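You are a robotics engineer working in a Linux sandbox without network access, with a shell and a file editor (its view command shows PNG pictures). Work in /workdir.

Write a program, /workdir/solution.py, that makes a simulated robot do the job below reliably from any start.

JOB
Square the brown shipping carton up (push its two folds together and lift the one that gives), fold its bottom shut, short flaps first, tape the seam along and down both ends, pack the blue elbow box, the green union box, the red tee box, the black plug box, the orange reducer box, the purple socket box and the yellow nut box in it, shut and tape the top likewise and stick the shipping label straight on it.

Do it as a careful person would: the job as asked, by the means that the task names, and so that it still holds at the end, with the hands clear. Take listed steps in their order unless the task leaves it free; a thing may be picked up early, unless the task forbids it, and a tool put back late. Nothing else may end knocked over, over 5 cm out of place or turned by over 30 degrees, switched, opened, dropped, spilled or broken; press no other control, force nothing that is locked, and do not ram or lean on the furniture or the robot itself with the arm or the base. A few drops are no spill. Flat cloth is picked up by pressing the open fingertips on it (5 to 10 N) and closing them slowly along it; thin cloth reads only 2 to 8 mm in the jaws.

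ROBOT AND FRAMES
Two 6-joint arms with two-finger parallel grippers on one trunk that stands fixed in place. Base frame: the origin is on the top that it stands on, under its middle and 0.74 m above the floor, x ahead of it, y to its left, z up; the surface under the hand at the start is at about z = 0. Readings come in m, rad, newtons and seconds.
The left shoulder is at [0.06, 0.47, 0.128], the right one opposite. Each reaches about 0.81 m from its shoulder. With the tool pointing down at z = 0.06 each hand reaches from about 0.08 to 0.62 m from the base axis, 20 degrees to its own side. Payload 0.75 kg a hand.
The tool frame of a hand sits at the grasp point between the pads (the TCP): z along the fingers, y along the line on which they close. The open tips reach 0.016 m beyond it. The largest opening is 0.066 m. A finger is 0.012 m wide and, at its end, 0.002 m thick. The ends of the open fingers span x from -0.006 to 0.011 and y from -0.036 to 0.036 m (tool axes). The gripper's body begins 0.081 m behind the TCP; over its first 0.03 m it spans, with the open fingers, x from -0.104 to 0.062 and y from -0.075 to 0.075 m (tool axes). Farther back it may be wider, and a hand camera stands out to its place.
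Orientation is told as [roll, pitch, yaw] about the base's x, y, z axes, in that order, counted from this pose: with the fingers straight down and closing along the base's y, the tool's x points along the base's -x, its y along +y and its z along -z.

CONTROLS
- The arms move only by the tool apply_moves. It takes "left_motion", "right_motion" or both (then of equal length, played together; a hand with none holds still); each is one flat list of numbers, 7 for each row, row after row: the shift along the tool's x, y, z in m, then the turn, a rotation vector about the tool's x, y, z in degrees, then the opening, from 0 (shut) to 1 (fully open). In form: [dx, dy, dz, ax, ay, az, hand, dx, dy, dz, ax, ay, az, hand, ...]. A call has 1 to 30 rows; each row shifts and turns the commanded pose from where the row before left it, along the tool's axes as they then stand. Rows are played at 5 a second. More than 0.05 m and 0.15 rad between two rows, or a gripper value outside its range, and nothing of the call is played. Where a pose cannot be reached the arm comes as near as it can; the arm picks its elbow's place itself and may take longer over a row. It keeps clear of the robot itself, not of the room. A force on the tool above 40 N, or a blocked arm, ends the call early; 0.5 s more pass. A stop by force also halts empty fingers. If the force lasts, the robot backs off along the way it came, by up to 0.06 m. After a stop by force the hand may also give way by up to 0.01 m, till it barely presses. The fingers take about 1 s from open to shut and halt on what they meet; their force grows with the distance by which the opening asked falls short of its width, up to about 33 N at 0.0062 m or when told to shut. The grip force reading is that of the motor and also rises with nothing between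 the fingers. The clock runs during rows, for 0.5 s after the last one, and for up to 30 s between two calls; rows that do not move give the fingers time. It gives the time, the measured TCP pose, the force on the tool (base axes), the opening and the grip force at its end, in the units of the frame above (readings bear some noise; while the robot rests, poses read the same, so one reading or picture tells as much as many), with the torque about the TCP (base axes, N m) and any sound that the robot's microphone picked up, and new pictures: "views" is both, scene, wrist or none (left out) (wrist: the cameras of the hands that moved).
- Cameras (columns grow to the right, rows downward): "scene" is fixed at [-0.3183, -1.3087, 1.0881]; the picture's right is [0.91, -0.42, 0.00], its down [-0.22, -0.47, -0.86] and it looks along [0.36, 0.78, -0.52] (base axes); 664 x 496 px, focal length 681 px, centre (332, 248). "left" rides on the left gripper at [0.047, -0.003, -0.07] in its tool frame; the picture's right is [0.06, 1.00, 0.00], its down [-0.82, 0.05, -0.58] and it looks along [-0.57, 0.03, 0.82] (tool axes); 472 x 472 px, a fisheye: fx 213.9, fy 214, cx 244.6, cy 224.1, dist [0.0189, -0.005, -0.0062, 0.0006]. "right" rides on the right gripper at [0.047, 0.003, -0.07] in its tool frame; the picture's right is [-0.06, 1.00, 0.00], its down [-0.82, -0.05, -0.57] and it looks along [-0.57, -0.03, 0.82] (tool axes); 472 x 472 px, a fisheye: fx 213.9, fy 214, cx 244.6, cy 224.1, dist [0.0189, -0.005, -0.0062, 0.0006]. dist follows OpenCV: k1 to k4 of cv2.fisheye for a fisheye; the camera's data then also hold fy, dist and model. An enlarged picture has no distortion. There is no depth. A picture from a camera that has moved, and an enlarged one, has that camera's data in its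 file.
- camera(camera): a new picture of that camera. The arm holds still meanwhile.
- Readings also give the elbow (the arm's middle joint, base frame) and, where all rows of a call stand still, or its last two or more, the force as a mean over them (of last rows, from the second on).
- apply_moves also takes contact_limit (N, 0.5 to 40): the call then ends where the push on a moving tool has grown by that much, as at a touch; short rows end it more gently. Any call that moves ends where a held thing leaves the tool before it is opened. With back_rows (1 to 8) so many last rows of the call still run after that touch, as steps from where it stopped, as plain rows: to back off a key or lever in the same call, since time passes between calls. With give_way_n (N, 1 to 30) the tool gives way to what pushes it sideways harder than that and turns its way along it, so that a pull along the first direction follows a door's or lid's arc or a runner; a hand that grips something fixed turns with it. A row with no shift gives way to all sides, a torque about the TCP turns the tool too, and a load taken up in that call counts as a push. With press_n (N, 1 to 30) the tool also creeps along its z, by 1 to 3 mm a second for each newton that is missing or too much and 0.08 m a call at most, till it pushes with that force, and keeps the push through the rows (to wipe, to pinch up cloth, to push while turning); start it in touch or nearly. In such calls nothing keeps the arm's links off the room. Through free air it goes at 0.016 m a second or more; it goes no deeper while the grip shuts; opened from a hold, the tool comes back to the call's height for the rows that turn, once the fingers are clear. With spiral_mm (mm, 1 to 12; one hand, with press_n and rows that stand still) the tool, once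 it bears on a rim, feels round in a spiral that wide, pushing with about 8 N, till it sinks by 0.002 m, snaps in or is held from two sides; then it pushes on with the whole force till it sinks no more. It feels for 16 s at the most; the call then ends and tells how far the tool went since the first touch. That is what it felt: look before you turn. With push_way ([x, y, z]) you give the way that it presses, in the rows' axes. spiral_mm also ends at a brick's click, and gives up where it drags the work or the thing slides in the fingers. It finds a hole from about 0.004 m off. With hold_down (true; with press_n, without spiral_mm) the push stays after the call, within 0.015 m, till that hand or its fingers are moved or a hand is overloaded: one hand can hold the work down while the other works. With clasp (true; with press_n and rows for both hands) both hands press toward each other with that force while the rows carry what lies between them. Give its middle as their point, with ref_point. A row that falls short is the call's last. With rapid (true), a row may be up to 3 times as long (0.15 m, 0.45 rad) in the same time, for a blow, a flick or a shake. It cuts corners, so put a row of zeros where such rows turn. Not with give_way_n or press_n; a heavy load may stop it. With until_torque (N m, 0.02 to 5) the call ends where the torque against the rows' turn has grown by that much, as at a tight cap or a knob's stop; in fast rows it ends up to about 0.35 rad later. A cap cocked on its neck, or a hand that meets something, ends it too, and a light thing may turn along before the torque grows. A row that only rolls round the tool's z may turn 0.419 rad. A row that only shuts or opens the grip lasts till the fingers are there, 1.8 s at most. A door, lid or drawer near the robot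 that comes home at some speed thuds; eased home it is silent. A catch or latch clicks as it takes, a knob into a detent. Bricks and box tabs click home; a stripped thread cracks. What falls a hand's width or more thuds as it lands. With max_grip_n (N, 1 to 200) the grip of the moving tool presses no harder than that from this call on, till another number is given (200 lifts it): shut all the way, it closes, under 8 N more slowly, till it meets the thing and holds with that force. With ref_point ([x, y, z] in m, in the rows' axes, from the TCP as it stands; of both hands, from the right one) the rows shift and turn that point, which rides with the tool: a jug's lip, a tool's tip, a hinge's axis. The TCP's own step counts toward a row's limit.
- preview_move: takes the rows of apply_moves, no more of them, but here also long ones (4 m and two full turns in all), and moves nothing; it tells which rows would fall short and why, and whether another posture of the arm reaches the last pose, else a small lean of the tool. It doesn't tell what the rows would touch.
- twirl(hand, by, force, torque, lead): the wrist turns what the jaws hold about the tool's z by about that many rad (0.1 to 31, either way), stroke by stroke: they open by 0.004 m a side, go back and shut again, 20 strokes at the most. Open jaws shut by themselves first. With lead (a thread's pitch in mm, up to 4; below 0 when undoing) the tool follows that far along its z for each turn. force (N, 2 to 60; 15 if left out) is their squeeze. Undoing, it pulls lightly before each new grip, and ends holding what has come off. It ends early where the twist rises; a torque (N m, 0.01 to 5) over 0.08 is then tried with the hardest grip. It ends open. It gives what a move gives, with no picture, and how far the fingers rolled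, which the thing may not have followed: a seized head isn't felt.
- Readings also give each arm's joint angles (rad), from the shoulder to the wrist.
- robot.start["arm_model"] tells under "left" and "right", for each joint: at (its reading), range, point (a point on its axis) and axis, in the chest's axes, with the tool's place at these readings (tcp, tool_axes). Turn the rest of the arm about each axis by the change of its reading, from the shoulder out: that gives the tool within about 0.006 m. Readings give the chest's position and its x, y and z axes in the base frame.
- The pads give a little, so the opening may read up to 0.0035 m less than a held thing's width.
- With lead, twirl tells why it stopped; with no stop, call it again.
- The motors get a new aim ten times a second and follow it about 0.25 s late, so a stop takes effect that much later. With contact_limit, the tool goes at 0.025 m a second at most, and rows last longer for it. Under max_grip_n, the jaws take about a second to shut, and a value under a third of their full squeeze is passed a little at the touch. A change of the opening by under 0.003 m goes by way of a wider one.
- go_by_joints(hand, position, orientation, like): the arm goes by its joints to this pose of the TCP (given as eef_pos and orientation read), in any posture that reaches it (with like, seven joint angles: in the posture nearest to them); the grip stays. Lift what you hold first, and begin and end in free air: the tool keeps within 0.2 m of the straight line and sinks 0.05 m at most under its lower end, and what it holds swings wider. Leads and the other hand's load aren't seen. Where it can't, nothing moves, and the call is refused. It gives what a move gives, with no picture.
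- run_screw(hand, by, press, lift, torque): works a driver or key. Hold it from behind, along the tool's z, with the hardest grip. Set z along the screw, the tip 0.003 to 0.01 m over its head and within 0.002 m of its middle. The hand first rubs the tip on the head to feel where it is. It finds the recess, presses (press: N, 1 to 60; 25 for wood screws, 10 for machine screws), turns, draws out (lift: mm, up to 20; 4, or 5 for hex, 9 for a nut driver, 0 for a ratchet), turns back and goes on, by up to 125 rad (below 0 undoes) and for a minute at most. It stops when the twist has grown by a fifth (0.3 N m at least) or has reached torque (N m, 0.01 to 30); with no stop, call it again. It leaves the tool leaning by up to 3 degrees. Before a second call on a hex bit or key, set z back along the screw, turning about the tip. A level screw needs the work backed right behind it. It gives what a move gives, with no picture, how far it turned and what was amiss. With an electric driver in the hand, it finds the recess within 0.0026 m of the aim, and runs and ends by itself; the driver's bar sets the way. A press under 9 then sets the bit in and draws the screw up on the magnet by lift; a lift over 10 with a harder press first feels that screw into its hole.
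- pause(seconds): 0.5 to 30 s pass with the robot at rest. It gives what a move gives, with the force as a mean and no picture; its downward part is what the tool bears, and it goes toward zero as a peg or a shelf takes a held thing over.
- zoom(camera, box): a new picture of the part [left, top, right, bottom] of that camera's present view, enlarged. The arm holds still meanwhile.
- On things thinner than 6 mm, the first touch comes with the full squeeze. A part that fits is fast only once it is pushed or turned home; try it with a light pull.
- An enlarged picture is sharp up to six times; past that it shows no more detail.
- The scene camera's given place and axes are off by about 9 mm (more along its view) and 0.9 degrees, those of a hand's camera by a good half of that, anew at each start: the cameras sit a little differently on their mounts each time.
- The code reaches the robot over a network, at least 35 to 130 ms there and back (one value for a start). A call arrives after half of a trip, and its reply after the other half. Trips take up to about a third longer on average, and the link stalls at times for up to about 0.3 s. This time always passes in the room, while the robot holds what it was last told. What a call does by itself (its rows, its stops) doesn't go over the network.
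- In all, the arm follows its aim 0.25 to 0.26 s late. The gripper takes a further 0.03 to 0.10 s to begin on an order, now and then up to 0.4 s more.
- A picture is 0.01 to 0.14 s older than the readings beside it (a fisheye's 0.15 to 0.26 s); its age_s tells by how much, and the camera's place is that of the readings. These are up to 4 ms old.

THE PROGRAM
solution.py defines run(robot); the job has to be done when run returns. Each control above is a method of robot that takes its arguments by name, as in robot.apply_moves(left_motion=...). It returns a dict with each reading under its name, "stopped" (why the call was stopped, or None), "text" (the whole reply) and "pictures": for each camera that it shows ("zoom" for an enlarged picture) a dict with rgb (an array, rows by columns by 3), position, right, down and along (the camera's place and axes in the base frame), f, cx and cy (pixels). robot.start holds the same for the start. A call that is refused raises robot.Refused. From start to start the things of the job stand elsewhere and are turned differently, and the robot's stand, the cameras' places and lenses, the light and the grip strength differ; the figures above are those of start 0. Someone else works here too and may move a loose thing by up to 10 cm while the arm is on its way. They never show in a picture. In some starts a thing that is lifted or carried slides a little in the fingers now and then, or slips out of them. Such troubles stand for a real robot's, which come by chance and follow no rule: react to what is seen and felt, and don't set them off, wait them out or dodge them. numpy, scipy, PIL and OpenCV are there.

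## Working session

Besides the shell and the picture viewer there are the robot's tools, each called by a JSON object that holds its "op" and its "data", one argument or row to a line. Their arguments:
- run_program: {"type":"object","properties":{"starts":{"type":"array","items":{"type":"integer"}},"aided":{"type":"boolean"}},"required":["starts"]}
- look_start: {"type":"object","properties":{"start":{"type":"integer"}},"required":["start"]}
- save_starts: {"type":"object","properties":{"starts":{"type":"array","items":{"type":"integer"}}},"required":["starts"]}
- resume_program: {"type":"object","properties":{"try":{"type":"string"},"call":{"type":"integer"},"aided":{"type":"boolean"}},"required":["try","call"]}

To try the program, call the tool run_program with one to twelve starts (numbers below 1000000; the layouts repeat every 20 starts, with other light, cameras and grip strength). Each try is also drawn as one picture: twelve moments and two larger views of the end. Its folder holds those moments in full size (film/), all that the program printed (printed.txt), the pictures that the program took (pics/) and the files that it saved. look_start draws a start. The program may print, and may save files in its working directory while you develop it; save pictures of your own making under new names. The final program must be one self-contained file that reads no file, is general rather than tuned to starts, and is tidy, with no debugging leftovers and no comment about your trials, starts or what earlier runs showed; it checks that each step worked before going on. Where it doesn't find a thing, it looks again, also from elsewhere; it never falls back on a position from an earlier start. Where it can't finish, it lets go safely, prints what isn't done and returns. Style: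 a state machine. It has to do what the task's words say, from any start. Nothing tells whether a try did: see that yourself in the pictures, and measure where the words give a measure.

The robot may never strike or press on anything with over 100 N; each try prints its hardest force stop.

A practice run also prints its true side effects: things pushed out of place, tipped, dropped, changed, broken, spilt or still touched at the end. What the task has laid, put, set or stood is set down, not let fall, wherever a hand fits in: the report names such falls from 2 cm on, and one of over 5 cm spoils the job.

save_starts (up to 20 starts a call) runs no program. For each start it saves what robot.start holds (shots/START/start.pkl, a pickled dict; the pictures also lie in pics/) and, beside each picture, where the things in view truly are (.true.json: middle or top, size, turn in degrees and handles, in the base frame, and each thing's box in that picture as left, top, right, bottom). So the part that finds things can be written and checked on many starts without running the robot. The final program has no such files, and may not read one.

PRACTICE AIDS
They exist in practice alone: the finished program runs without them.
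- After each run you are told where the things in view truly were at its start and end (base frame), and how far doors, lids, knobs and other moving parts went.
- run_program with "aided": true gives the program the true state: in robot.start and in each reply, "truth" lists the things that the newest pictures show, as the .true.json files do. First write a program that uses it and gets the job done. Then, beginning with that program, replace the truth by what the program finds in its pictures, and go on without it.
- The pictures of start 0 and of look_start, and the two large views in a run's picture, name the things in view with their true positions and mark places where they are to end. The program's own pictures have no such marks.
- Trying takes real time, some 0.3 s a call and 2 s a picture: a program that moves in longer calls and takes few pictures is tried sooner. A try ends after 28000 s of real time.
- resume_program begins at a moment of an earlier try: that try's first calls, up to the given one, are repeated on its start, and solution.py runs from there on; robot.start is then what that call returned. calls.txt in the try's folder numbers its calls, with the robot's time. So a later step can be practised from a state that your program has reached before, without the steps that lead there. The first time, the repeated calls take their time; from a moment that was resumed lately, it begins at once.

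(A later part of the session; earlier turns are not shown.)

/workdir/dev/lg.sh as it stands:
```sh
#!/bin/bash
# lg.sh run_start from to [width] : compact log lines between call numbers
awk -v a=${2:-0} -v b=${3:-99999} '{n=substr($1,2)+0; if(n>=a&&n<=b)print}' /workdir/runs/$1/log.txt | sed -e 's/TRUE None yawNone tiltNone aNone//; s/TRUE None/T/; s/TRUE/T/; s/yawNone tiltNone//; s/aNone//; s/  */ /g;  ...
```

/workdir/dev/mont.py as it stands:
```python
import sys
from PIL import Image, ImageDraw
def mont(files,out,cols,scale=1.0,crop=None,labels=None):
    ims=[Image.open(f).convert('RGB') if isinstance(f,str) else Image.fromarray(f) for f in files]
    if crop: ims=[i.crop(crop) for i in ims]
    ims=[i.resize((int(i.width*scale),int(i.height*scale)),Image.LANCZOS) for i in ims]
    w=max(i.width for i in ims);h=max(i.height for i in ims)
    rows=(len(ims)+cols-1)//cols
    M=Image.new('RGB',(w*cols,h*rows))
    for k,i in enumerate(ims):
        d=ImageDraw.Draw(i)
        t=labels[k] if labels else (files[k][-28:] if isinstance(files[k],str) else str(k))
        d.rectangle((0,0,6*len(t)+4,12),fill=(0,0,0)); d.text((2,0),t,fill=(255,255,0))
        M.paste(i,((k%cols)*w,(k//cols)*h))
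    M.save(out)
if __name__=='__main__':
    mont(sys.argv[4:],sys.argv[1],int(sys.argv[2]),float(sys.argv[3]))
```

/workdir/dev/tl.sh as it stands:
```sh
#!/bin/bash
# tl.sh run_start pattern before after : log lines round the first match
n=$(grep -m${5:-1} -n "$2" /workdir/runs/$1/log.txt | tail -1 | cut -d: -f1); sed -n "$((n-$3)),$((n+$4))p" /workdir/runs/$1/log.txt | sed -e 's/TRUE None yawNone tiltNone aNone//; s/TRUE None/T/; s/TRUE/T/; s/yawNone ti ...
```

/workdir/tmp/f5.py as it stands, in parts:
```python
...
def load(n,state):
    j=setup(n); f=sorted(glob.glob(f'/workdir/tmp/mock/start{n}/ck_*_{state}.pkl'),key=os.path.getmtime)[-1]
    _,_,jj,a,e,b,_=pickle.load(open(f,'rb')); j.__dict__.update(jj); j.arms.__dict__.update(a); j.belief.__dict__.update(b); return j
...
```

```bash
cd /workdir; ls runs/084_start38/looks | awk -F_ '$1>=260 && $1<=300 || $1>=520' | grep jpg | tr '\n' ' '; dev/lg.sh 084_start38 268 300 150 | grep -v snap; dev/lg.sh 084_start38 583 598 150 | grep -v snap
```

```text
267_l.jpg 267_r.jpg 267_s.jpg 285_tear.jpg 290_r.jpg 290_s.jpg 296_r.jpg 296_s.jpg 521_r.jpg 521_s.jpg 525_r.jpg 525_s.jpg 537_l.jpg 537_r.jpg 537_s.jpg 556_r.jpg 556_s.jpg 562_r.jpg 562_s.jpg 567_r.jpg 567_s.jpg 571_r.jpg 571_s.jpg 575_r.jpg 575_s.jpg 586_l.jpg 586_r.jpg 586_s.jpg 603_r.jpg 603_s.jpg 609_r.jpg 609_s.jpg 611_r.jpg 611_s.jpg 616_r.jpg 616_s.jpg 620_r.jpg 620_s.jpg 624_r.jpg 624_s.jpg 636_l.jpg 636_r.jpg 636_s.jpg 652_r.jpg 652_s.jpg 656_r.jpg 656_s.jpg 661_r.jpg 661_s.jpg 665_r.jpg 665_s.jpg 669_r.jpg 669_s.jpg 681_l.jpg 681_r.jpg 681_s.jpg 697_r.jpg 697_s.jpg 699_r.jpg 699_s.jpg 706_r.jpg 706_s.jpg #268 t487 hold roller[162 23 64] rot[5 1 3] l[-1 -3 12] w41 T [322 -14 126] yaw-43.0 tilt90 a87 bB90 fB90 lB90 rB90
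#269 t489 lower roller[138 4 -46] rot[0 -8 2] r[-1 1 -6] w22 T [322 -14 126] yaw-43.0 tilt90 a87 bB90 fB90 lB90 rB90
#270 t490 touch roller[129 3 -46] rot[0 -10 0] r[1 -1 -4] w22 T [322 -14 126] yaw-43.0 tilt90 a87 bB90 fB90 lB90 rB90
#271 t491 stick roller[129 3 -42] rot[0 -10 1] r[3 -3 -4] w23 T [322 -14 126] yaw-43.0 tilt90 a87 bB90 fB90 lB90 rB90
#272 t492 stick roller[127 6 -42] rot[1 -9 0] r[2 -3 -2] w23 T [322 -14 126] yaw-43.0 tilt90 a87 bB90 fB90 lB90 rB90
#273 t493 apply_moves heard: rip
#273 t493 stick roller[127 8 -41] rot[2 -9 -1] r[3 -4 0] w25 T [322 -14 126] yaw-43.0 tilt90 a87 bB90 fB90 lB90 rB90
#274 t496 apply_moves heard: rip
#274 t496 climb roller[111 11 18] rot[2 -3 1] r[-1 1 -2] w22 T [323 -14 126] yaw-43.0 tilt90 a87 bB90 fB90 lB90 rB90
#275 t498 apply_moves heard: rip
#275 t498 edge roller[74 0 13] rot[5 0 -1] r[-5 -6 17] w22 T [323 -14 126] yaw-43.0 tilt90 a87 bB90 fB90 lB90 rB90
#276 t501 aside roller[72 1 13] rot[5 1 0] l[0 0 -1] w0 T [323 -14 126] yaw-43.0 tilt90 a87 bB90 fB90 lB90 rB90
#277 t506 apply_moves heard: rip, rip, rip
#277 t506 along roller[-83 1 13] rot[4 2 -1] r[1 -5 16] w22 T [322 -14 126] yaw-43.0 tilt90 a87 bB90 fB90 lB90 rB90
#278 t509 anchor roller[-84 4 13] rot[4 2 -1] l[1 -5 19] w0 T [322 -15 126] yaw-43.0 tilt90 a87 bB90 fB90 lB90 rB90
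#279 t512 apply_moves heard: rip
#279 t512 over roller[-108 -1 13] rot[3 -20 -1] r[1 -3 16] w22 T [322 -15 126] yaw-43.0 tilt90 a87 bB90 fB90 lB90 rB90
#280 t516 tilt roller[-148 -3 -9] rot[-2 -35 1] r[-1 3 -6] w22 T [322 -15 126] yaw-43.0 tilt90 a87 bB90 fB90 lB90 rB90
#281 t518 meet roller[-127 -5 -15] rot[-1 -49 0] r[-4 0 -3] w22 T [322 -15 126] yaw-43.0 tilt90 a87 bB90 fB90 lB90 rB90
#282 t521 apply_moves heard: rip
#282 t521 down roller[-129 -7 -49] rot[-2 -50 5] r[-11 1 -3] w27 T [322 -15 126] yaw-43.0 tilt90 a87 bB90 fB90 lB90 rB90
#283 t522 off roller[-161 -1 -54] rot[-2 -41 4] r[-2 1 -5] w27 T [322 -15 126] yaw-43.0 tilt90 a87 bB90 fB90 lB90 rB90
#284 t526 tear roller[-125 8 75] rot[1 -2 0] r[1 1 -5] w22 T [322 -15 126] yaw-43.0 tilt90 a87 bB90 fB90 lB90 rB90
#286 t528 leave roller[-63 10 82] rot[1 0 -1] l[0 0 -2] w0 r[1 2 -6] w22 T [322 -15 127] yaw-43.0 tilt90 a87 bB90 fB90 lB90 rB90
#286 t528 ===== return_gun cpu 35 pics 99 real 866
#286 t528 go r 0.40 [-8, -80, 0] q[-0.4 0.2 1.7 1.4 1.8 -2. ]
#290 t537 found gun [66 -17 -11] [-0. 180. 15.]
#290 t537 look rs 1.2s car 152/172 gun 60/64[5,1,1] 
#290 t537 carton [329 -16 126] [-44 0 0] sk89 up[88 89 90 89] | T [322 -15 127] yaw-43.0 tilt90 a87 bB90 fB90 lB90 rB90
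#292 t548 down r[-1 -3 1] w22 T [322 -15 127] yaw-43.0 tilt90 a87 bB90 fB90 lB90 rB90
#293 t549 open r[-1 -3 1] w46 T [322 -15 127] yaw-43.0 tilt90 a87 bB90 fB90 lB90 rB90
#294 t550 leave r[-3 -1 2] w46 T [322 -15 127] yaw-43.0 tilt90 a87 bB90 fB90 lB90 rB90
#296 t550 look rs 0.3s car 132/161 
#296 t550 carton [329 -15 126] [-44 0 0] sk89 up[88 89 89 89] | T [322 -15 127] yaw-43.0 tilt90 a87 bB90 fB90 lB90 rB90
#296 t550 ===== check_tape cpu 37 pics 103 real 898
#296 t550 go l 0.96 q[-1.4 -0.2 1.7 0.3 1.3 -0.6] r 0.79 q[0.5 0.5 0.7 0.5 1.9 -1.4]
#586 t1077 look rls 0.3s car 133/157 gun 85/151[,8,-1,1] 
#586 t1077 carton [356 -2 53] [-50 0 0] sk93 up[89 89 92 88] | T [349 -3 52] yaw-49.0 tilt90 a88 bT53 fT53 lT89 rT89
#587 t1080 hold roller[165 17 63] rot[4 0 2] l[2 0 10] w40 T [349 -3 52] yaw-49.0 tilt90 a88 bT90 fT90 lT90 rT90
#588 t1082 lower roller[139 0 -44] rot[0 -8 1] r[-1 1 -5] w22 T [349 -3 52] yaw-49.0 tilt90 a88 bT90 fT90 lT90 rT90
#589 t1083 touch roller[126 2 -44] rot[0 -9 1] r[2 -1 -5] w22 T [349 -3 52] yaw-49.0 tilt90 a88 bT90 fT90 lT90 rT90
#590 t1084 stick roller[127 6 -42] rot[1 -8 0] r[5 -4 -4] w23 T [349 -3 52] yaw-49.0 tilt90 a88 bT90 fT90 lT90 rT90
#591 t1086 stick roller[107 27 -32] rot[6 0 -10] r[5 -5 -1] w23 T [349 -3 52] yaw-49.0 tilt90 a88 bT90 fT90 lT90 rT90
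#592 t1086 stick roller[108 37 -31] rot[8 1 -14] r[4 -5 -1] w24 T [349 -3 52] yaw-49.0 tilt90 a88 bT90 fT90 lT90 rT90
#593 t1088 stick roller[110 41 -33] rot[9 1 -14] r[5 -6 -2] w26 T [349 -3 52] yaw-49.0 tilt90 a88 bT90 fT90 lT90 rT90
#594 t1088 stick roller[126 27 -41] rot[8 -7 -3] r[6 -7 -1] w27 T [349 -3 52] yaw-49.0 tilt90 a88 bT90 fT90 lT90 rT90
#595 t1090 stick roller[126 28 -43] rot[8 -7 -4] r[6 -8 -3] w28 T [349 -3 52] yaw-49.0 tilt90 a88 bT90 fT90 lT90 rT90
#596 t1091 touch roller[126 30 -52] rot[8 -9 3] r[-1 -1 -5] w22 T [349 -3 52] yaw-49.0 tilt90 a88 bT90 fT90 lT90 rT90
#597 t1094 lower roller[138 29 -53] rot[8 -8 3] r[-3 1 -6] w22 T [349 -3 52] yaw-49.0 tilt90 a88 bT90 fT90 lT90 rT90
#598 t1096 hover roller[167 33 63] rot[9 0 1] l[-2 2 -2] w41 r[-1 1 -2] w22 T [349 -3 52] yaw-49.0 tilt90 a88 bT53 fT53 lT89 rT89
#598 t1096 TROUBLE tape:2813 < do_tape:3253 :: the tape did not take on the far end
#598 t1096 ===== recover cpu 71 pics 209 real 1694
#598 t1096 ===== return_gun cpu 71 pics 209 real 1694
#598 t1096 go r 0.50 [-8, -80, 0] q[-0.4 0.2 1.7 1.4 1.8 -2. ]
```

```bash
cd /workdir; L=runs/084_start38/looks; python3 dev/mont.py tmp/m1.png 3 1.2 $L/267_r.jpg $L/285_tear.jpg $L/290_r.jpg $L/537_r.jpg $L/537_s.jpg $L/586_r.jpg
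```

```text
(no output)
```

View /workdir/tmp/m1.png

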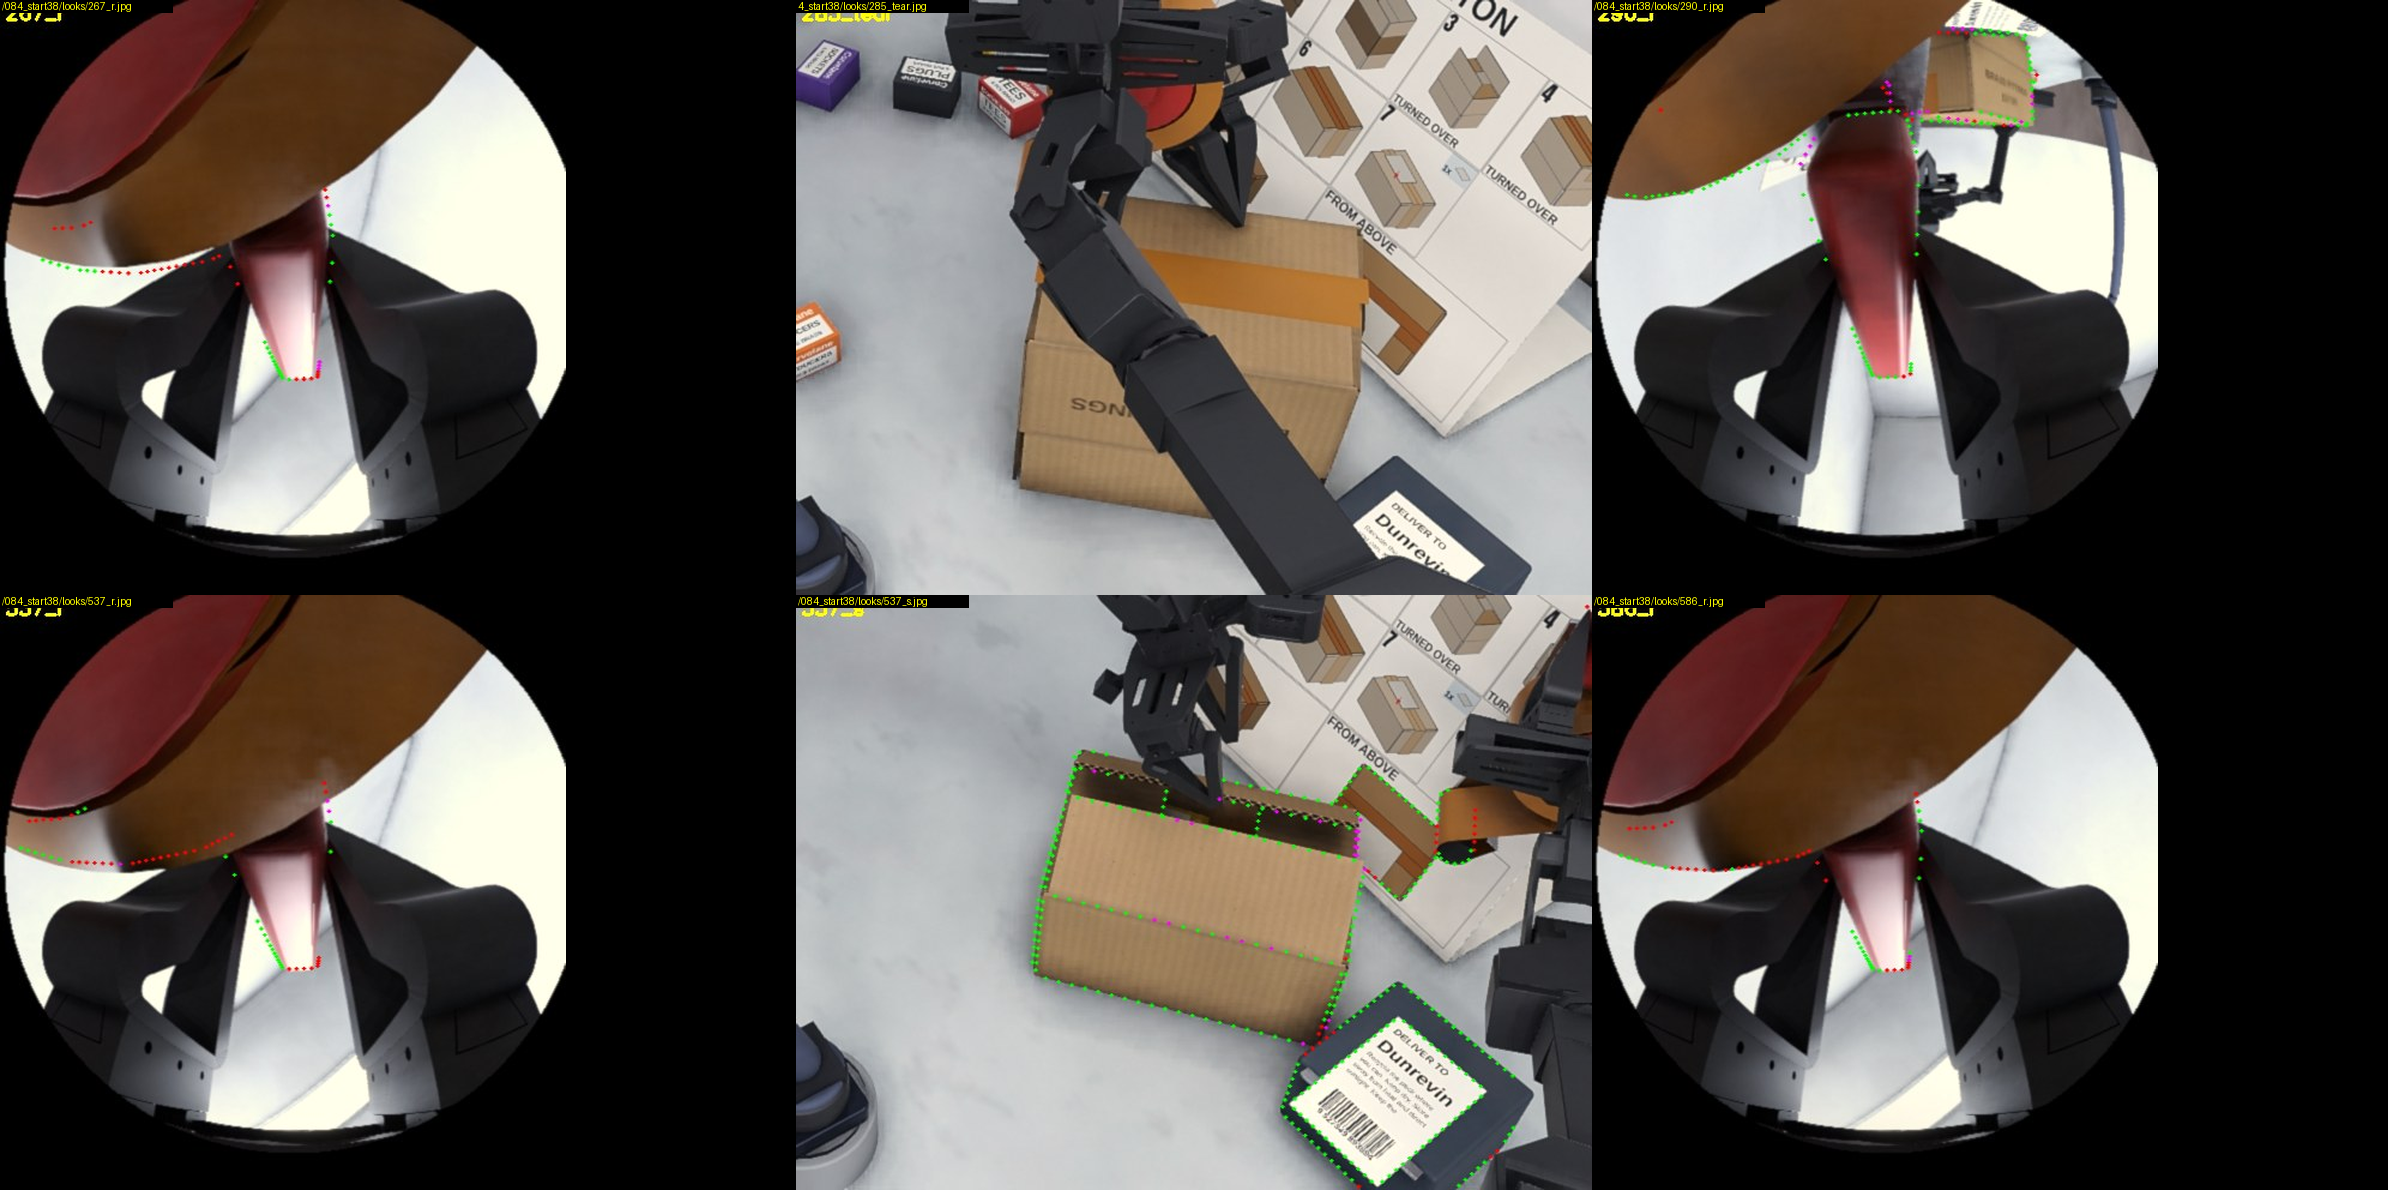

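```bash
cd /workdir; grep -n -i -A22 "^ROLLER\|^GUN_WIDTH" src/c_things.py | head -60; for d in runs/08[34]_*; do echo -n "${d#runs/}: "; awk '/ touch +roller/{n=0;f=1} / stick +roller/{n++; w=$0} /TROUBLE.*not take/{printf "FAIL(%d) ",n; f=0} / climb +roller/{if(f){match(w,/w[0-9]+ /); printf "%d(%s) ", n, substr(w,RSTART,RLENGTH-1)}; f=0}' $d/log.txt; echo; done; grep -n "grasp" src/z_dev.py
```

```text
136:ROLLER_RADIUS, GUN_WIDTH = 0.012, 0.058
137-
138-
139-class Label:
140-    """A chain of strips along its y, from the middle of the end that is gripped; the state goes on with the bends."""
141-
142-    STRIPS = 4
143-
144-    def __init__(self):
145-        self.solids = [cuboid(LABEL_WIDTH, LABEL_LENGTH / self.STRIPS, 0.001, "paper")] * self.STRIPS
146-
147-    def place(self, state):
148-        axes = attitude(state) @ turn(0, -np.r_[0, np.cumsum(state[6:])])
149-        along = axes[:, :, 1] * LABEL_LENGTH / self.STRIPS
150-        return axes, state[:3] + np.cumsum(along, axis=0) - along / 2
151-
152-
153-MODELS = {name: Rigid((cuboid(*BOX_SIZE, name), (0, 0, 0))) for name in BOXES}
154-MODELS["black"] = Rigid((cuboid(*BOX_SIZE, "black"), (0, 0, 0)), (cuboid(0.0526, 0.024, 0.0004, "print"), PRINT_AT))
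155-MODELS["carton"] = Carton()
156-MODELS["left fingers"] = MODELS["right fingers"] = Fingers()
157-FEEDER_BODY, SHEET = (cuboid(*FEEDER_SIZE, "slate"), (0, 0.0043, 0)), cuboid(LABEL_WIDTH, LABEL_LENGTH, 0.001, "paper")
158-MODELS["feeder"], MODELS["bare feeder"] = Rigid(FEEDER_BODY, (SHEET, LABEL_ON_FEEDER)), Rigid(FEEDER_BODY)
083_start10: 1(w22) 
083_start11: 2(w23) 
083_start12: 2(w24) 
083_start13: 
083_start14: 2(w23) 3(w24) 
083_start15: 1(w22) 
083_start16: 1(w22) 1(w22) 
083_start17: 1(w22) 1(w22) 
083_start18: 1(w22) 
083_start19: 1(w22) 
084_start20: 1(w22) 1(w22) 
084_start21: 
084_start22: 1(w22) 1(w22) 
084_start23: 1(w22) 1(w22) 
084_start30: 1(w22) 1(w22) 
084_start31: 2(w23) 2(w23) 2(w23) 
084_start32: 1(w22) 1(w22) 
084_start33: 1(w22) 1(w22) 
084_start34: 1(w23) 1(w22) 
084_start35: 1(w22) 
084_start38: 3(w25) FAIL(0) FAIL(0) FAIL(0) FAIL(0) 
084_start39: 1(w22) 1(w22) 
```

```bash
cd /workdir; sed -n 128,136p src/c_things.py; sed -n 158,182p src/c_things.py; grep -n "roller\[" -B8 -A3 src/z_dev.py | head -50; for s in 38 31 30 20; do python3 - <<E
import pickle,sys
try:
    d=pickle.load(open('/workdir/shots/$s/start.pkl','rb')); print($s,[k for k in d if 'force' in k], d['text'][:0])
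except Exception as e: print($s,e)
E
done; ls /workdir; ls /workdir/dev
```

```text
BOXES = ("blue", "green", "red", "black", "orange", "purple", "yellow")
BOX_SIZE = np.array([0.06, 0.042, 0.036])
PRINT_AT = np.array([0, -0.006, 0.018])
FEEDER_SIZE, LABEL_ON_FEEDER = np.array([0.117, 0.1065, 0.073]), np.array([0, -0.026, 0.039])
LABEL_WIDTH, LABEL_LENGTH = 0.076, 0.114
ROLL, ROLLER = np.array([0.035, 0.0095, 0]), np.array([0.1415, -0.0495, 0])
ROLLER_RADIUS, GUN_WIDTH = 0.012, 0.058
MODELS["feeder"], MODELS["bare feeder"] = Rigid(FEEDER_BODY, (SHEET, LABEL_ON_FEEDER)), Rigid(FEEDER_BODY)
MODELS["label"] = Label()
MODELS["leaflet"] = Rigid((cuboid(0.1, 0.42, 0.302, "", False), (0.05, 0, 0.156)),
                          (cuboid(0.001, 0.099, 0.067, "card"), (-0.001, -0.1025, 0.0505)),
                          (cuboid(0.001, 0.08, 0.045, "card", False), (-0.001, 0.1, 0.055)),
                          (cuboid(0.001, 0.05, 0.035, "card", False), (-0.001, 0.151, 0.224)))
MODELS["gun"] = Rigid((cuboid(0.131, 0.022, 0.032, "red"), (-0.088, -0.017, 0)),
                      (cylinder(0.053, 0.048, "tape"), ROLL),
                      (cylinder(0.037, 0.054, "red"), ROLL),
                      (cylinder(ROLLER_RADIUS + 0.001, 0.049, "tape", 12), ROLLER),
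                      (cylinder(ROLLER_RADIUS - 0.001, 0.052, "black", 12), ROLLER))

THINGS = ("carton", "gun", "feeder", "leaflet", *BOXES, "label", "bare feeder")
MASS = {"gun": 0.35, **dict.fromkeys(BOXES, 0.05)}
CARRIED_BALLS = {name: np.array([[-0.013, 0, 0, 0.029], [0.013, 0, 0, 0.029]]) for name in BOXES}
CARRIED_BALLS["label"] = np.array([[0, 0.03, 0.008, 0.04], [0, 0.08, -0.006, 0.045]])
CARRIED_BALLS["gun"] = np.array([[-0.138, -0.017, 0, 0.02], [-0.1, -0.017, 0, 0.02],
                                 *([*(ROLL + 0.024 * heading(azimuth)), 0.038] for azimuth in range(0, 360, 72)),
                                 [0.1, -0.025, 0, 0.028], *([*ROLLER[:2], z, 0.013] for z in (-0.016, 0.016))])


def fixture(centre, size, lean=0.0):
    return cuboid(*size, ""), turn(1, lean), np.array(centre, float)


38 [Errno 2] No such file or directory: '/workdir/shots/38/start.pkl'
31 [Errno 2] No such file or directory: '/workdir/shots/31/start.pkl'
30 [Errno 2] No such file or directory: '/workdir/shots/30/start.pkl'
20 [Errno 2] No such file or directory: '/workdir/shots/20/start.pkl'
__pycache__
build.sh
dev
mk.sh
pics
runs
shots
solution.py
src
start0
tmp
a1.py
a2.py
a3.py
base.py
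cartlib.py
coll.py
dims.py
e1.py
e10.py
e11.py
e12.py
e13.py
e14.py
e15.py
e16.py
e17.py
e18.py
e19.py
e2.py
e20.py
e21.py
e22.py
e23.py
e24.py
e25.py
e26.py
e27.py
e28.py
e29.py
e3.py
e30.py
e4.py
e5.py
e6.py
e7.py
e8.py
e9.py
ed.py
extra.py
gunlib.py
head.py
ident.py
l.sh
lg.sh
lib.py
mo.sh
mock.py
mock2.py
mock_extra.py
mocklib.py
mont.py
pnp.py
tl.sh
top.py
v.sh
xl.sh
```

```bash
cd /workdir; grep -n "roller" src/z_dev.py; for s in 38 31 30 20 32; do grep -h -o "right_grasp_force[^,]*" runs/084_start$s/printed.txt | head -1; done; sed -n 1,135p src/z_dev.py | grep -n "def " 
```

```text
115:def roller_text():
126:    R = turn(2, b['carton'][3]); return 'roller%s rot%s' % (mm((P - mid) @ R - 0.0527 * Z), (rotvec(R.T @ G @ GUN_UPRIGHT.T) / DEG).round().astype(int))
131:    say('  ', getattr(D, 'stage', ''), roller_text(), ' '.join('%s%s w%.0f' % (h[0], mm(a.held_back(h)), a.width(h) * 1000) for h in hs), carton_truth(D.spy.n) if D.cfg.get('truth') else '')
11:    def __init__(s, robot):
13:    def note(s, r):
16:    def __getattr__(s, k):
18:        def g(**a):
37:def say(*a):
42:def mm(v): return (np.asarray(v) * 1000).round().astype(int)
45:def true_name(n):
50:def carton_truth(since):
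61:def carton_text(b):
65:def draw(view, match, path):
77:def wrap_method(cls, name, after=None, before=None):
79:    def g(self, *a, **k):
87:def before_study(e, views, *a, **k):
95:def after_study(e, m, t0, views, *a, **k):
111:def after_view(e, v, ctx, camera, picture):
115:def roller_text():
119:    def res(w):
129:def after_follow(a, r, ctx, *args, **k):
134:def script_run(self, *names, _run=Script.run, **k):
```

```bash
cd /workdir; W=210 dev/tl.sh 084_start21 "TROUBLE" 22 30 1; cat src/k_squaring.py
```

```text
#106 t184 look lrs 0.3s car 184/196 
#106 t184 carton [189 -11 6] [-86 90 0] sk2 up[0 0 0 0] | T [186 -9 6] yaw-86.0 tilt0 a2 
#107 t187 down l[-1 2 7] w32 r[-1 0 10] w31 T [186 -9 7] yaw-86.0 tilt1 a2 
#108 t188 l[0 2 4] w30 r[-1 0 6] w30 T [186 -9 6] yaw-86.0 tilt0 a2 
#109 t188 l[1 0 5] w30 r[-1 1 4] w30 T [186 -9 6] yaw-86.0 tilt0 a2 
#110 t193 l[1 2 1] w30 r[1 2 4] w30 T [259 96 6] yaw-99.0 tilt0 a2 
#111 t194 leave l[-1 2 1] w30 r[0 1 -1] w30 T [259 95 6] yaw-99.0 tilt0 a2 
#111 t194 go l 0.88 q[-1. -0.2 1.9 -0. 1.2 0. ] r 0.98 q[1.2 0. 1.7 -0. 0.8 0. ]
#116 t198 look lrs 0.3s car 300/312 gun 10/17 red 15/22 yel 14/16[12,0,0] 
#116 t198 carton [265 93 6] [-100 90 0] sk2 up[0 0 0 0] | T [259 95 6] yaw-99.0 tilt0 a2 
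#116 t198 flat place [0.265 0.093 -100.02 ] [0.265 0.093 -100.02 ]
#116 t198 ===== square cpu 22 pics 45 real 358
#116 t198 go l 0.97 [False] q[-0.2 -0.1 2.3 -0.7 1. 0.4] r 0.75 [False] q[1. -0.1 2.3 0.6 0.4 0.7]
#121 t204 look lrs 0.3s car 287/308 gun 7/11 lea 15/24 
#121 t204 carton [265 93 6] [-100 90 0] sk2 up[0 0 0 0] | T [259 95 6] yaw-99.0 tilt0 a2 
#122 t206 down l[-2 1 1] w0 r[1 -1 3] w0 T [259 95 6] yaw-99.0 tilt0 a2 
#123 t209 meet r[0 -1 -2] w0 T [260 102 6] yaw-100.0 tilt0 a2 
#124 t210 push r[0 -11 -10] w0 T [262 105 6] yaw-100.0 tilt0 a2 
#125 t213 lift r[-1 -13 -13] w0 T [262 108 24] yaw-100.0 tilt5 a2 
#127 t213 look rs 0.8s car 157/178 lea 12/19 
#127 t213 carton [266 103 27] [-101 90 0] sk14 up[0 0 0 0] | T [262 108 25] yaw-100.0 tilt6 a2 
#128 t216 apply_moves STOP stopped in row 6 (right hand):  at 42 N (
#128 t216 TROUBLE follow < run < square < do_square:3227 :: a move was stopped: stopped in row 6 (right hand):  at 42 N (
#128 t216 ===== recover cpu 23 pics 50 real 391
#129 t217 raise l[1 -1 3] w0 T [267 114 34] yaw-99.0 tilt9 a2 
#129 t217 ===== square cpu 23 pics 50 real 394
#129 t217 go l 0.75 q[0.1 -0.7 2.3 -0.8 1.4 1.5] r 0.97 q[1.3 0.2 1.2 -0. 1.2 0. ]
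#136 t223 look lrs 1.1s gun 5/8 fee 5/10 lea 9/13 blu 6/8[12,-2,0] UNSURE ['carton']
#136 t223 go l 0.80 q[-1.6 -0.2 1.7 0.5 1.6 -1.6] r 0.87 q[1.6 0.2 1.4 -0.7 1.1 1.2]
#141 t230 look lrs 1.1s blu 32/35[13,-2,0] UNSURE ['carton']
#141 t230 go l 0.86 q[-0.7 -0.3 1.6 -0.2 1.6 0.8] r 0.95 q[1. 0.4 0.9 0.3 1.4 -0.7]
#146 t238 look lrs 1.1s blu 22/24[13,-2,0] UNSURE ['carton']
#146 t238 go l 0.85 q[-1.9 -0.1 1.9 0.7 1.7 -1.9] r 0.85 q[1.5 0.5 0.8 -0.4 1.5 0.8]
#151 t246 look lrs 1.1s blu 33/38[13,-2,0] red 14/14[12,-3,0] UNSURE ['carton']
#151 t246 TROUBLE inspect:1777 :: the carton is not to be seen
#151 t246 ===== recover cpu 29 pics 62 real 450
#151 t246 ===== square cpu 29 pics 62 real 450
#151 t246 go l 0.70 q[0. -0.6 2.3 2.3 -1.4 -1.6] r 0.98 q[1.3 0.2 1.2 -0. 1.2 0. ]
#156 t257 look lrs 1.0s gun 5/8 lea 9/13 UNSURE ['carton']
#156 t257 go l 0.76 q[-1.6 -0.2 1.7 -2.6 -1.6 1.5] r 0.87 q[1.6 0.2 1.4 -0.7 1.1 1.2]
#162 t271 look lrs 1.0s fee 7/11 blu 32/35[13,-2,0] red 19/20[12,-3,0] UNSURE ['carton']
#162 t271 go l 0.82 q[-0.7 -0.3 1.6 -0.2 1.6 0.8] r 0.95 q[1. 0.4 0.9 0.3 1.4 -0.7]
#168 t283 look lrs 1.1s blu 22/23[13,-2,0] red 20/22[12,-3,0] UNSURE ['carton']
#168 t283 go l 0.82 q[-1.9 -0.1 1.9 -2.4 -1.7 1.2] r 0.80 q[1.5 0.5 0.8 2.8 -1.5 -2.4]
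#174 t299 look lrs 1.2s blu 33/39[13,-2,0] red 14/14[12,-3,0] UNSURE ['carton']
#174 t299 TROUBLE inspect:1777 :: the carton is not to be seen
#174 t299 ===== recover cpu 35 pics 74 real 526
#174 t299 ===== square cpu 35 pics 74 real 526
#174 t299 go l 0.70 q[0. -0.6 2.3 -0.8 1.4 1.5] r 0.91 q[1.3 0.3 1.2 -0. 1.2 0. ]
#181 t322 look lrs 0.9s gun 5/8 fee 6/10 lea 9/13 UNSURE ['carton']
#181 t322 go l 0.71 q[-1.3 -0.1 1.5 0.3 1.7 -1.3] r 0.87 q[1.6 0.2 1.4 -0.7 1.1 1.2]
#185 t328 look lrs 1.0s blu 27/29[13,-2,0] red 16/16[12,-3,0] UNSURE ['carton']
#185 t328 go l 0.86 q[-0.7 -0.3 1.6 -0.2 1.6 0.8] r 0.95 q[1. 0.4 0.9 0.3 1.4 -0.7]
# ---------------------------------------------------------------- squaring the carton up

FLAT_LENGTH, FLAT_DEPTH = LENGTH + WIDTH, 2 * ON_FLAPS
RAISED, OVERFOLD, SQUARE_ENOUGH = 80, 55, 75
POP_FORCE, WRIST_YIELD, SLIDING_LAG = 23.0, 0.45, 0.008


def placed(points, place):
    """Points of the carton's frame, for a place (x, y, azimuth in degrees)."""
    return points @ turn(2, place[2] * DEG).T + [place[0], place[1], 0]


def place_of(state):
    return np.array([state[0], state[1], state[3] / DEG])


def standing_carton(place, upright, long=0, short=0, skew=np.pi / 2):
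    """The state of the carton on its shut bottom, or else bottom up on its straight top flaps."""
    return np.r_[place[:2], ON_BOTTOM if upright else ON_FLAPS, place[2] * DEG, 0, 0, skew,
                 np.array([long, short] * 2 + [90 * upright] * 4) * DEG]


def carton_noise(shift=0.0, yaw=0.0, skew=0.0, upper=(0, 0, 0, 0), tilt=0.0, lift=0.0):
    return np.r_[shift, shift, lift, np.array([yaw, tilt, tilt, skew, *upper]) * DEG]


class Squaring(Carrying):
    def obstacles(self):
        return self.belief.solids([n for n in ("feeder", "leaflet", "gun") if n in self.belief
                                   and n not in self.belief.holder]) + FIXTURES

    def work_plots(self):
        return [plot(np.r_[self.goal_place[:2], 0], (self.goal_place[2] + turned) * DEG, 0.36, 0.2) for turned in (0, 45, 90, 135)]

    def flat_plots(self, place):
        """The bench that is needed for sliding the flat carton to a place and for the left hand beside it."""
        start = place_of(self.belief["carton"])
        stops = [start + t * (place - start) for t in (0.25, 0.6, 1)]
        plots = [plot(np.r_[stop[:2], 0], stop[2] * DEG, FLAT_LENGTH + 0.012, FLAT_DEPTH + 0.012) for stop in stops]
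        return plots + [plot(placed(-(FLAT_LENGTH / 2 + 0.06) * X, place), place[2] * DEG, 0.13, 0.05)]

    def flat_place(self):
        """Where the flat carton is best opened: near where it lies, with room for both hands at its folds."""
        belief, obstacles = self.belief, self.obstacles()
        start, outline = place_of(belief["carton"]), rim(FLAT_LENGTH, FLAT_DEPTH, 0.008)
        boxes = np.array([belief.pose(name)[0] for name in BOXES])
        now = gaps_to(placed(outline, start), obstacles).min()
        ranked = []
        for place in [start, *map(np.array, itertools.product((0.27, 0.3, 0.33), np.arange(0, 0.25, 0.02), range(-110, -69, 10)))]:
            gaps = [gaps_to(placed(outline, start + t * (place - start)), obstacles).min() for t in (0.2, 0.5, 1)]
            beside = gaps_to(placed(np.array([[FLAT_LENGTH / 2 + 0.08, 0, 0.05]]), place), obstacles)[0]
            if min(gaps) > min(now, 0.008) - 0.002 and gaps[2] > 0.012 and beside > 0.03:
                moved = norm((place - start) / [0.2, 0.2, 50])
                ranked.append((moved + 0.5 * (moved > 0) + 0.25 * (gaps_to(boxes, self.flat_plots(place)) < 0.03).sum(), place))
        best = None
        for cost, place in sorted(ranked, key=lambda r: r[0])[:120]:
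            if best is not None and cost > best[0]:
                break
            flat = lying_carton(place, place[2] * DEG, FOLDED_FLAT)
            opened = lying_carton(placed(-WIDTH / 2 * X, place), place[2] * DEG, 85 * DEG)
            score = self.score(lambda h, *v: self.squaring(h, *v, flat), self.FLIPS, ("carton", *BOXES))
            if score < 0:
                continue
            cost += 2.5 * (max(0, 0.75 - score) + np.clip(0.6 - self.ease_of_standing_up(opened), 0, 0.5))
            if best is None or cost < best[0]:
                best = cost, place
        if best is None:
            raise Trouble("there is no room to open the carton")
        return best[1]

    def sliding(self, hand, lean, roll, goal):
        start = place_of(self.belief["carton"])

        def at(t, z):
            place = start + t * (goal - start)
            R = turn(2, place[2] * DEG) @ turn(1, -lean * SIDE[hand] * DEG) @ turn(2, roll * DEG) @ FINGERS_DOWN
            return tip_pose(placed(np.array([-0.105 * SIDE[hand], 0, z]), place), R, 0.03)

        top, beyond = 2 * CARD + 0.001, 1 + SLIDING_LAG / max(0.005, norm((goal - start) * [1, 1, 0.105 * DEG]))
        return {"hover": [at(0, 0.08)], "down": [at(0, 0.03), at(0, top)],
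                "slide": [at(t, top) for t in (0.5, beyond, 1)], "leave": [at(1, 0.08)]}

    def slide_flat(self, goal):
        """Drag the flat carton with both hands' fingertips pressed on it."""
        arms = self.arms
        variants = [(abs(lean - 15) / 100, lean, roll, goal) for lean in (15, 0, 25) for roll in (0, 180, 90, -90)]
        script = self.prepare("carton", self.sliding, dict.fromkeys(HANDS, variants))
        script.run("down")
        self.bear_down(HANDS, 0.0035)
        sunk = {h: arms.pose(h).p[2] - script.stages[h]["down"][-1].p[2] for h in HANDS}
        state = self.belief["carton"]
        way = norm(goal[:2] - state[:2])
        self.belief.loosen("carton", carton_noise(0.005 + 0.1 * way, 3))
        state[[0, 1, 3]] = goal * [1, 1, DEG]
        arms.follow(step=0.01, **{h: [pose._replace(p=pose.p + sunk[h] * Z) for pose in script.stages[h]["slide"]] for h in HANDS})
        script.run("leave", step=0.025)
        self.inspect("carton")

    def make_room(self):
        """Carry boxes aside and slide the flat carton to where both of its folds can be reached."""
        for slides_left in (3, 2, 1, 0):
            goal = self.flat_place()
            self.clear_boxes(self.flat_plots(goal) + self.work_plots())
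            if not slides_left or norm((place_of(self.belief["carton"]) - goal) / [0.01, 0.008, 4]) < 1:
                return
            self.slide_flat(goal)

    FLIPS = dict.fromkeys(HANDS, [(0, False), (0, True)])

    def squaring(self, hand, flip, state=None, height=0.008, push=0.012, bench=0.0):
        """The left fingertips stand as a stop at one fold; the right ones push the other fold and lift it."""
        state = self.belief["carton"] if state is None else state
        u = heading(state[3] / DEG)
        left_fold = state[:3] * FLAT - (LENGTH + WIDTH * np.cos(state[SKEW])) / 2 * u + bench * Z
        pivot = left_fold + (LENGTH - 0.007) * u
        R = rolled(frame(heading(state[3] / DEG + 90 - 90 * SIDE[hand], 55), -u), flip)

        def at(origin, along, z):
            return tip_pose(origin + along * u + z * Z, R, 0.0)

        def arc(radius, angles):
            return [at(pivot, radius * np.cos(a * DEG), radius * np.sin(a * DEG)) for a in angles]

        if hand == "left":
            over = arc(LENGTH + 0.001, 180 - np.linspace(0, OVERFOLD, 9))
            return {"hover": [at(left_fold, -0.012, 0.07)], "down": [at(left_fold, -0.008, 0.02), at(left_fold, -0.008, 0.0)],
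                    "over": over[1:-1], "farther": over[-1:], "back": over[-2::-1], "leave": [at(left_fold, -0.035, 0.07), at(left_fold, -0.03, 0.15)]}
        fold = pivot + WIDTH * np.cos(state[SKEW]) * u
        upright = arc(0.143, [RAISED])[0]
        pressed = height + WRIST_YIELD * push
        return {"hover": [at(fold, 0.025, 0.07)], "down": [at(fold, 0.025, 0.02), at(fold, 0.025, 0.0)],
                "meet": [at(fold, 0.025, height + 0.003), at(fold, 0.025, height), at(fold, 0.001, height)],
                "push": [at(fold, -push, pressed)],
                "lift": [at(fold, -push - d, pressed + z) for d, z in ((0.001, 0.012), (0.003, 0.028), (0.006, 0.04))],
                "undo": [at(fold, -0.002, height + 0.01), at(fold, 0.007, height + 0.002), at(fold, 0.025, height + 0.002)],
                "raise": arc(0.143, (30, 45, 60, 70)), "brace": [upright], "over": [], "farther": [], "back": [],
                "away": [upright._replace(p=upright.p + 0.05 * u)],
                "leave": [upright._replace(p=upright.p + 0.06 * u + 0.04 * Z)]}

    def expect_lying(self, left_fold, skew, doubt):
        """The carton lies on its front wall, opened to about this angle."""
        belief = self.belief
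        yaw = belief["carton"][3]

        def state(angle):
            return lying_carton(left_fold + (LENGTH + WIDTH * np.cos(angle * DEG)) / 2 * heading(yaw / DEG), yaw, angle * DEG)

        belief.set("carton", state(skew), np.r_[carton_noise(0.004, 2, 0.5, [0.5] * 4, 0.3, 0.001), np.full(4, 0.01)])
        belief.stretch("carton", (state(skew + doubt) - state(skew - doubt)) / 2)
        return state

    def pop(self, variants, bench, left_fold):
        """Push the folds together and lift the right one, with the fingertips at one height after another."""
        flat = self.belief["carton"].copy()
        for height in (0.008, 0.0062, 0.0097, 0.0045):
            push = 0.012
            for stages in (("meet", "push"), ("push",), ("push",)):
                script = self.script(lambda h, flip: self.squaring(h, flip, flat, height, push, bench[h]), variants)
                script.run(*stages, step=0.005)
                lacking = POP_FORCE - self.arms.reply["right_contact_force"] @ heading(flat[3] / DEG)
                if lacking < 2 or push >= 0.028:
                    break
                push = min(0.028, push + lacking / 1000)
            script.run("lift", step=0.005)
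            lying = self.expect_lying(left_fold, 18, 5)
            self.glance("carton", ["right"], guesses=[lying(2), lying(9), lying(28)])
            if self.belief["carton"][SKEW] > 7 * DEG:
                return script
            script.run("undo", step=0.008)
            self.expect_lying(left_fold, 2, 1)
        raise Trouble("the fold did not give")

    def square(self):
        """Push the folds together, lift the one that gives, and bend the walls past square so that they stay."""
        arms, belief = self.arms, self.belief
        script = self.prepare("carton", self.squaring, self.FLIPS)
        script.run("down")
        self.bear_down(HANDS, 0.002)
        bench = {h: (arms.pose(h).p + arms.pose(h).R @ TIP_AT + arms.held_back(h))[2] for h in HANDS}
        left_fold = (arms.pose("left").p + arms.pose("left").R @ TIP_AT) * FLAT
        if belief["carton"][SKEW] < 7 * DEG:
            script = self.pop(script.variants, bench, left_fold)
        self.expect_lying(left_fold, RAISED, 10)
        script.run("raise", step=0.01)
        for hold in (0.5, 30, 0.5):
            script.run("brace", "over")
            if norm(arms.held_back("left")) < 0.015:
                script.run("farther", step=0.005, must=False)
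            arms.pause(hold)
            script.run("back", "away")
            if hold > 1:
                lying = self.expect_lying(left_fold, RAISED, 6)
                match = self.glance("carton", HANDS, guesses=[lying(65)])
                if match.confirms("carton") and belief["carton"][SKEW] > 81 * DEG:
                    break
        script.run("leave", step=0.025)
        lying = self.expect_lying(left_fold, RAISED, 6)
        self.inspect("carton", guesses=[lying(angle) for angle in (2, 30, 50, 65)])
        if belief["carton"][SKEW] < SQUARE_ENOUGH * DEG:
            raise Trouble("the carton did not stay square")

    PINCHES = {"left": [(abs(slant - 45) / 60, flip, slant) for flip in (False, True) for slant in (45, 55, 35, 65, 72)]}

    def standing_up(self, hand, flip, slant, state=None):
        """Pinch the uppermost of the near flaps and swing the carton up onto its far flaps."""
        state = self.belief["carton"] if state is None else state
        goal, skew = self.goal_place, state[SKEW]
        grip = np.array([WIDTH / 2 * np.cos(skew) - 0.025, WIDTH / 2 * np.sin(skew) + CARD / 2, LONG_HINGE + 0.044])
        foot = np.array([0, -state[2], -ON_FLAPS])
        first = state[:3] + attitude(state) @ foot
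        last = placed(foot * FLAT, goal)

        def at(t, lift, opening, back=0.0):
            R = turn(2, state[3] + t * wrap(goal[2] * DEG - state[3])) @ turn(0, (1 - t) * np.pi / 2)
            dip = 8 * DEG * max(0, 1 - 3 * t)
            fingers = np.array([np.cos(slant * DEG), -np.sin(dip), -np.sin(slant * DEG)])
            tool_R = R @ rolled(frame(fingers, Y), flip)
            return Pose(first + t * (last - first) + lift * Z + R @ (grip - foot) - back * tool_R[:, 2], tool_R, opening)

        return {"hover": [at(0, 0, 0.05, 0.085)], "in": [at(0, 0, 0.05)],
                "swing": [at(t, 0.02, 0.0) for t in np.arange(1, 10) / 9], "down": [at(1, -0.001, 0.0)],
                "open": [at(1, 0, 0.045)] * 2, "leave": [at(1, 0.03, 0.045, 0.07)]}

    def ease_of_standing_up(self, state):
        return self.score(lambda hand, *variant: self.standing_up(hand, *variant, state), self.PINCHES, ("carton", *BOXES))

    def stand_up(self):
        arms, belief = self.arms, self.belief
        self.rest("right")
        script = self.prepare("carton", self.standing_up, self.PINCHES, ignore=[("carton", i) for i in range(12)])
        script.run("in", step=0.02, slack=0.008)
        arms.grip(left=0.0)
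        if not 0.001 < arms.width("left") < 0.007:
            arms.grip(left=0.05)
            raise Trouble("the flap was missed")
        lying = belief["carton"].copy()
        standing = standing_carton(self.goal_place, False, skew=lying[SKEW])
        belief.set("carton", standing, np.r_[carton_noise(0.008, 5, 4, [2] * 4, 0.3, 0.001), np.full(4, 0.02)])
        self.eyes.doubts = [lying]
        script.run("swing", step=0.02)
        script.run("down", "open", "leave", step=0.015)
        self.inspect("carton")
        if abs(belief["carton"][4]) > 10 * DEG:
            raise Trouble("the carton does not stand")
```

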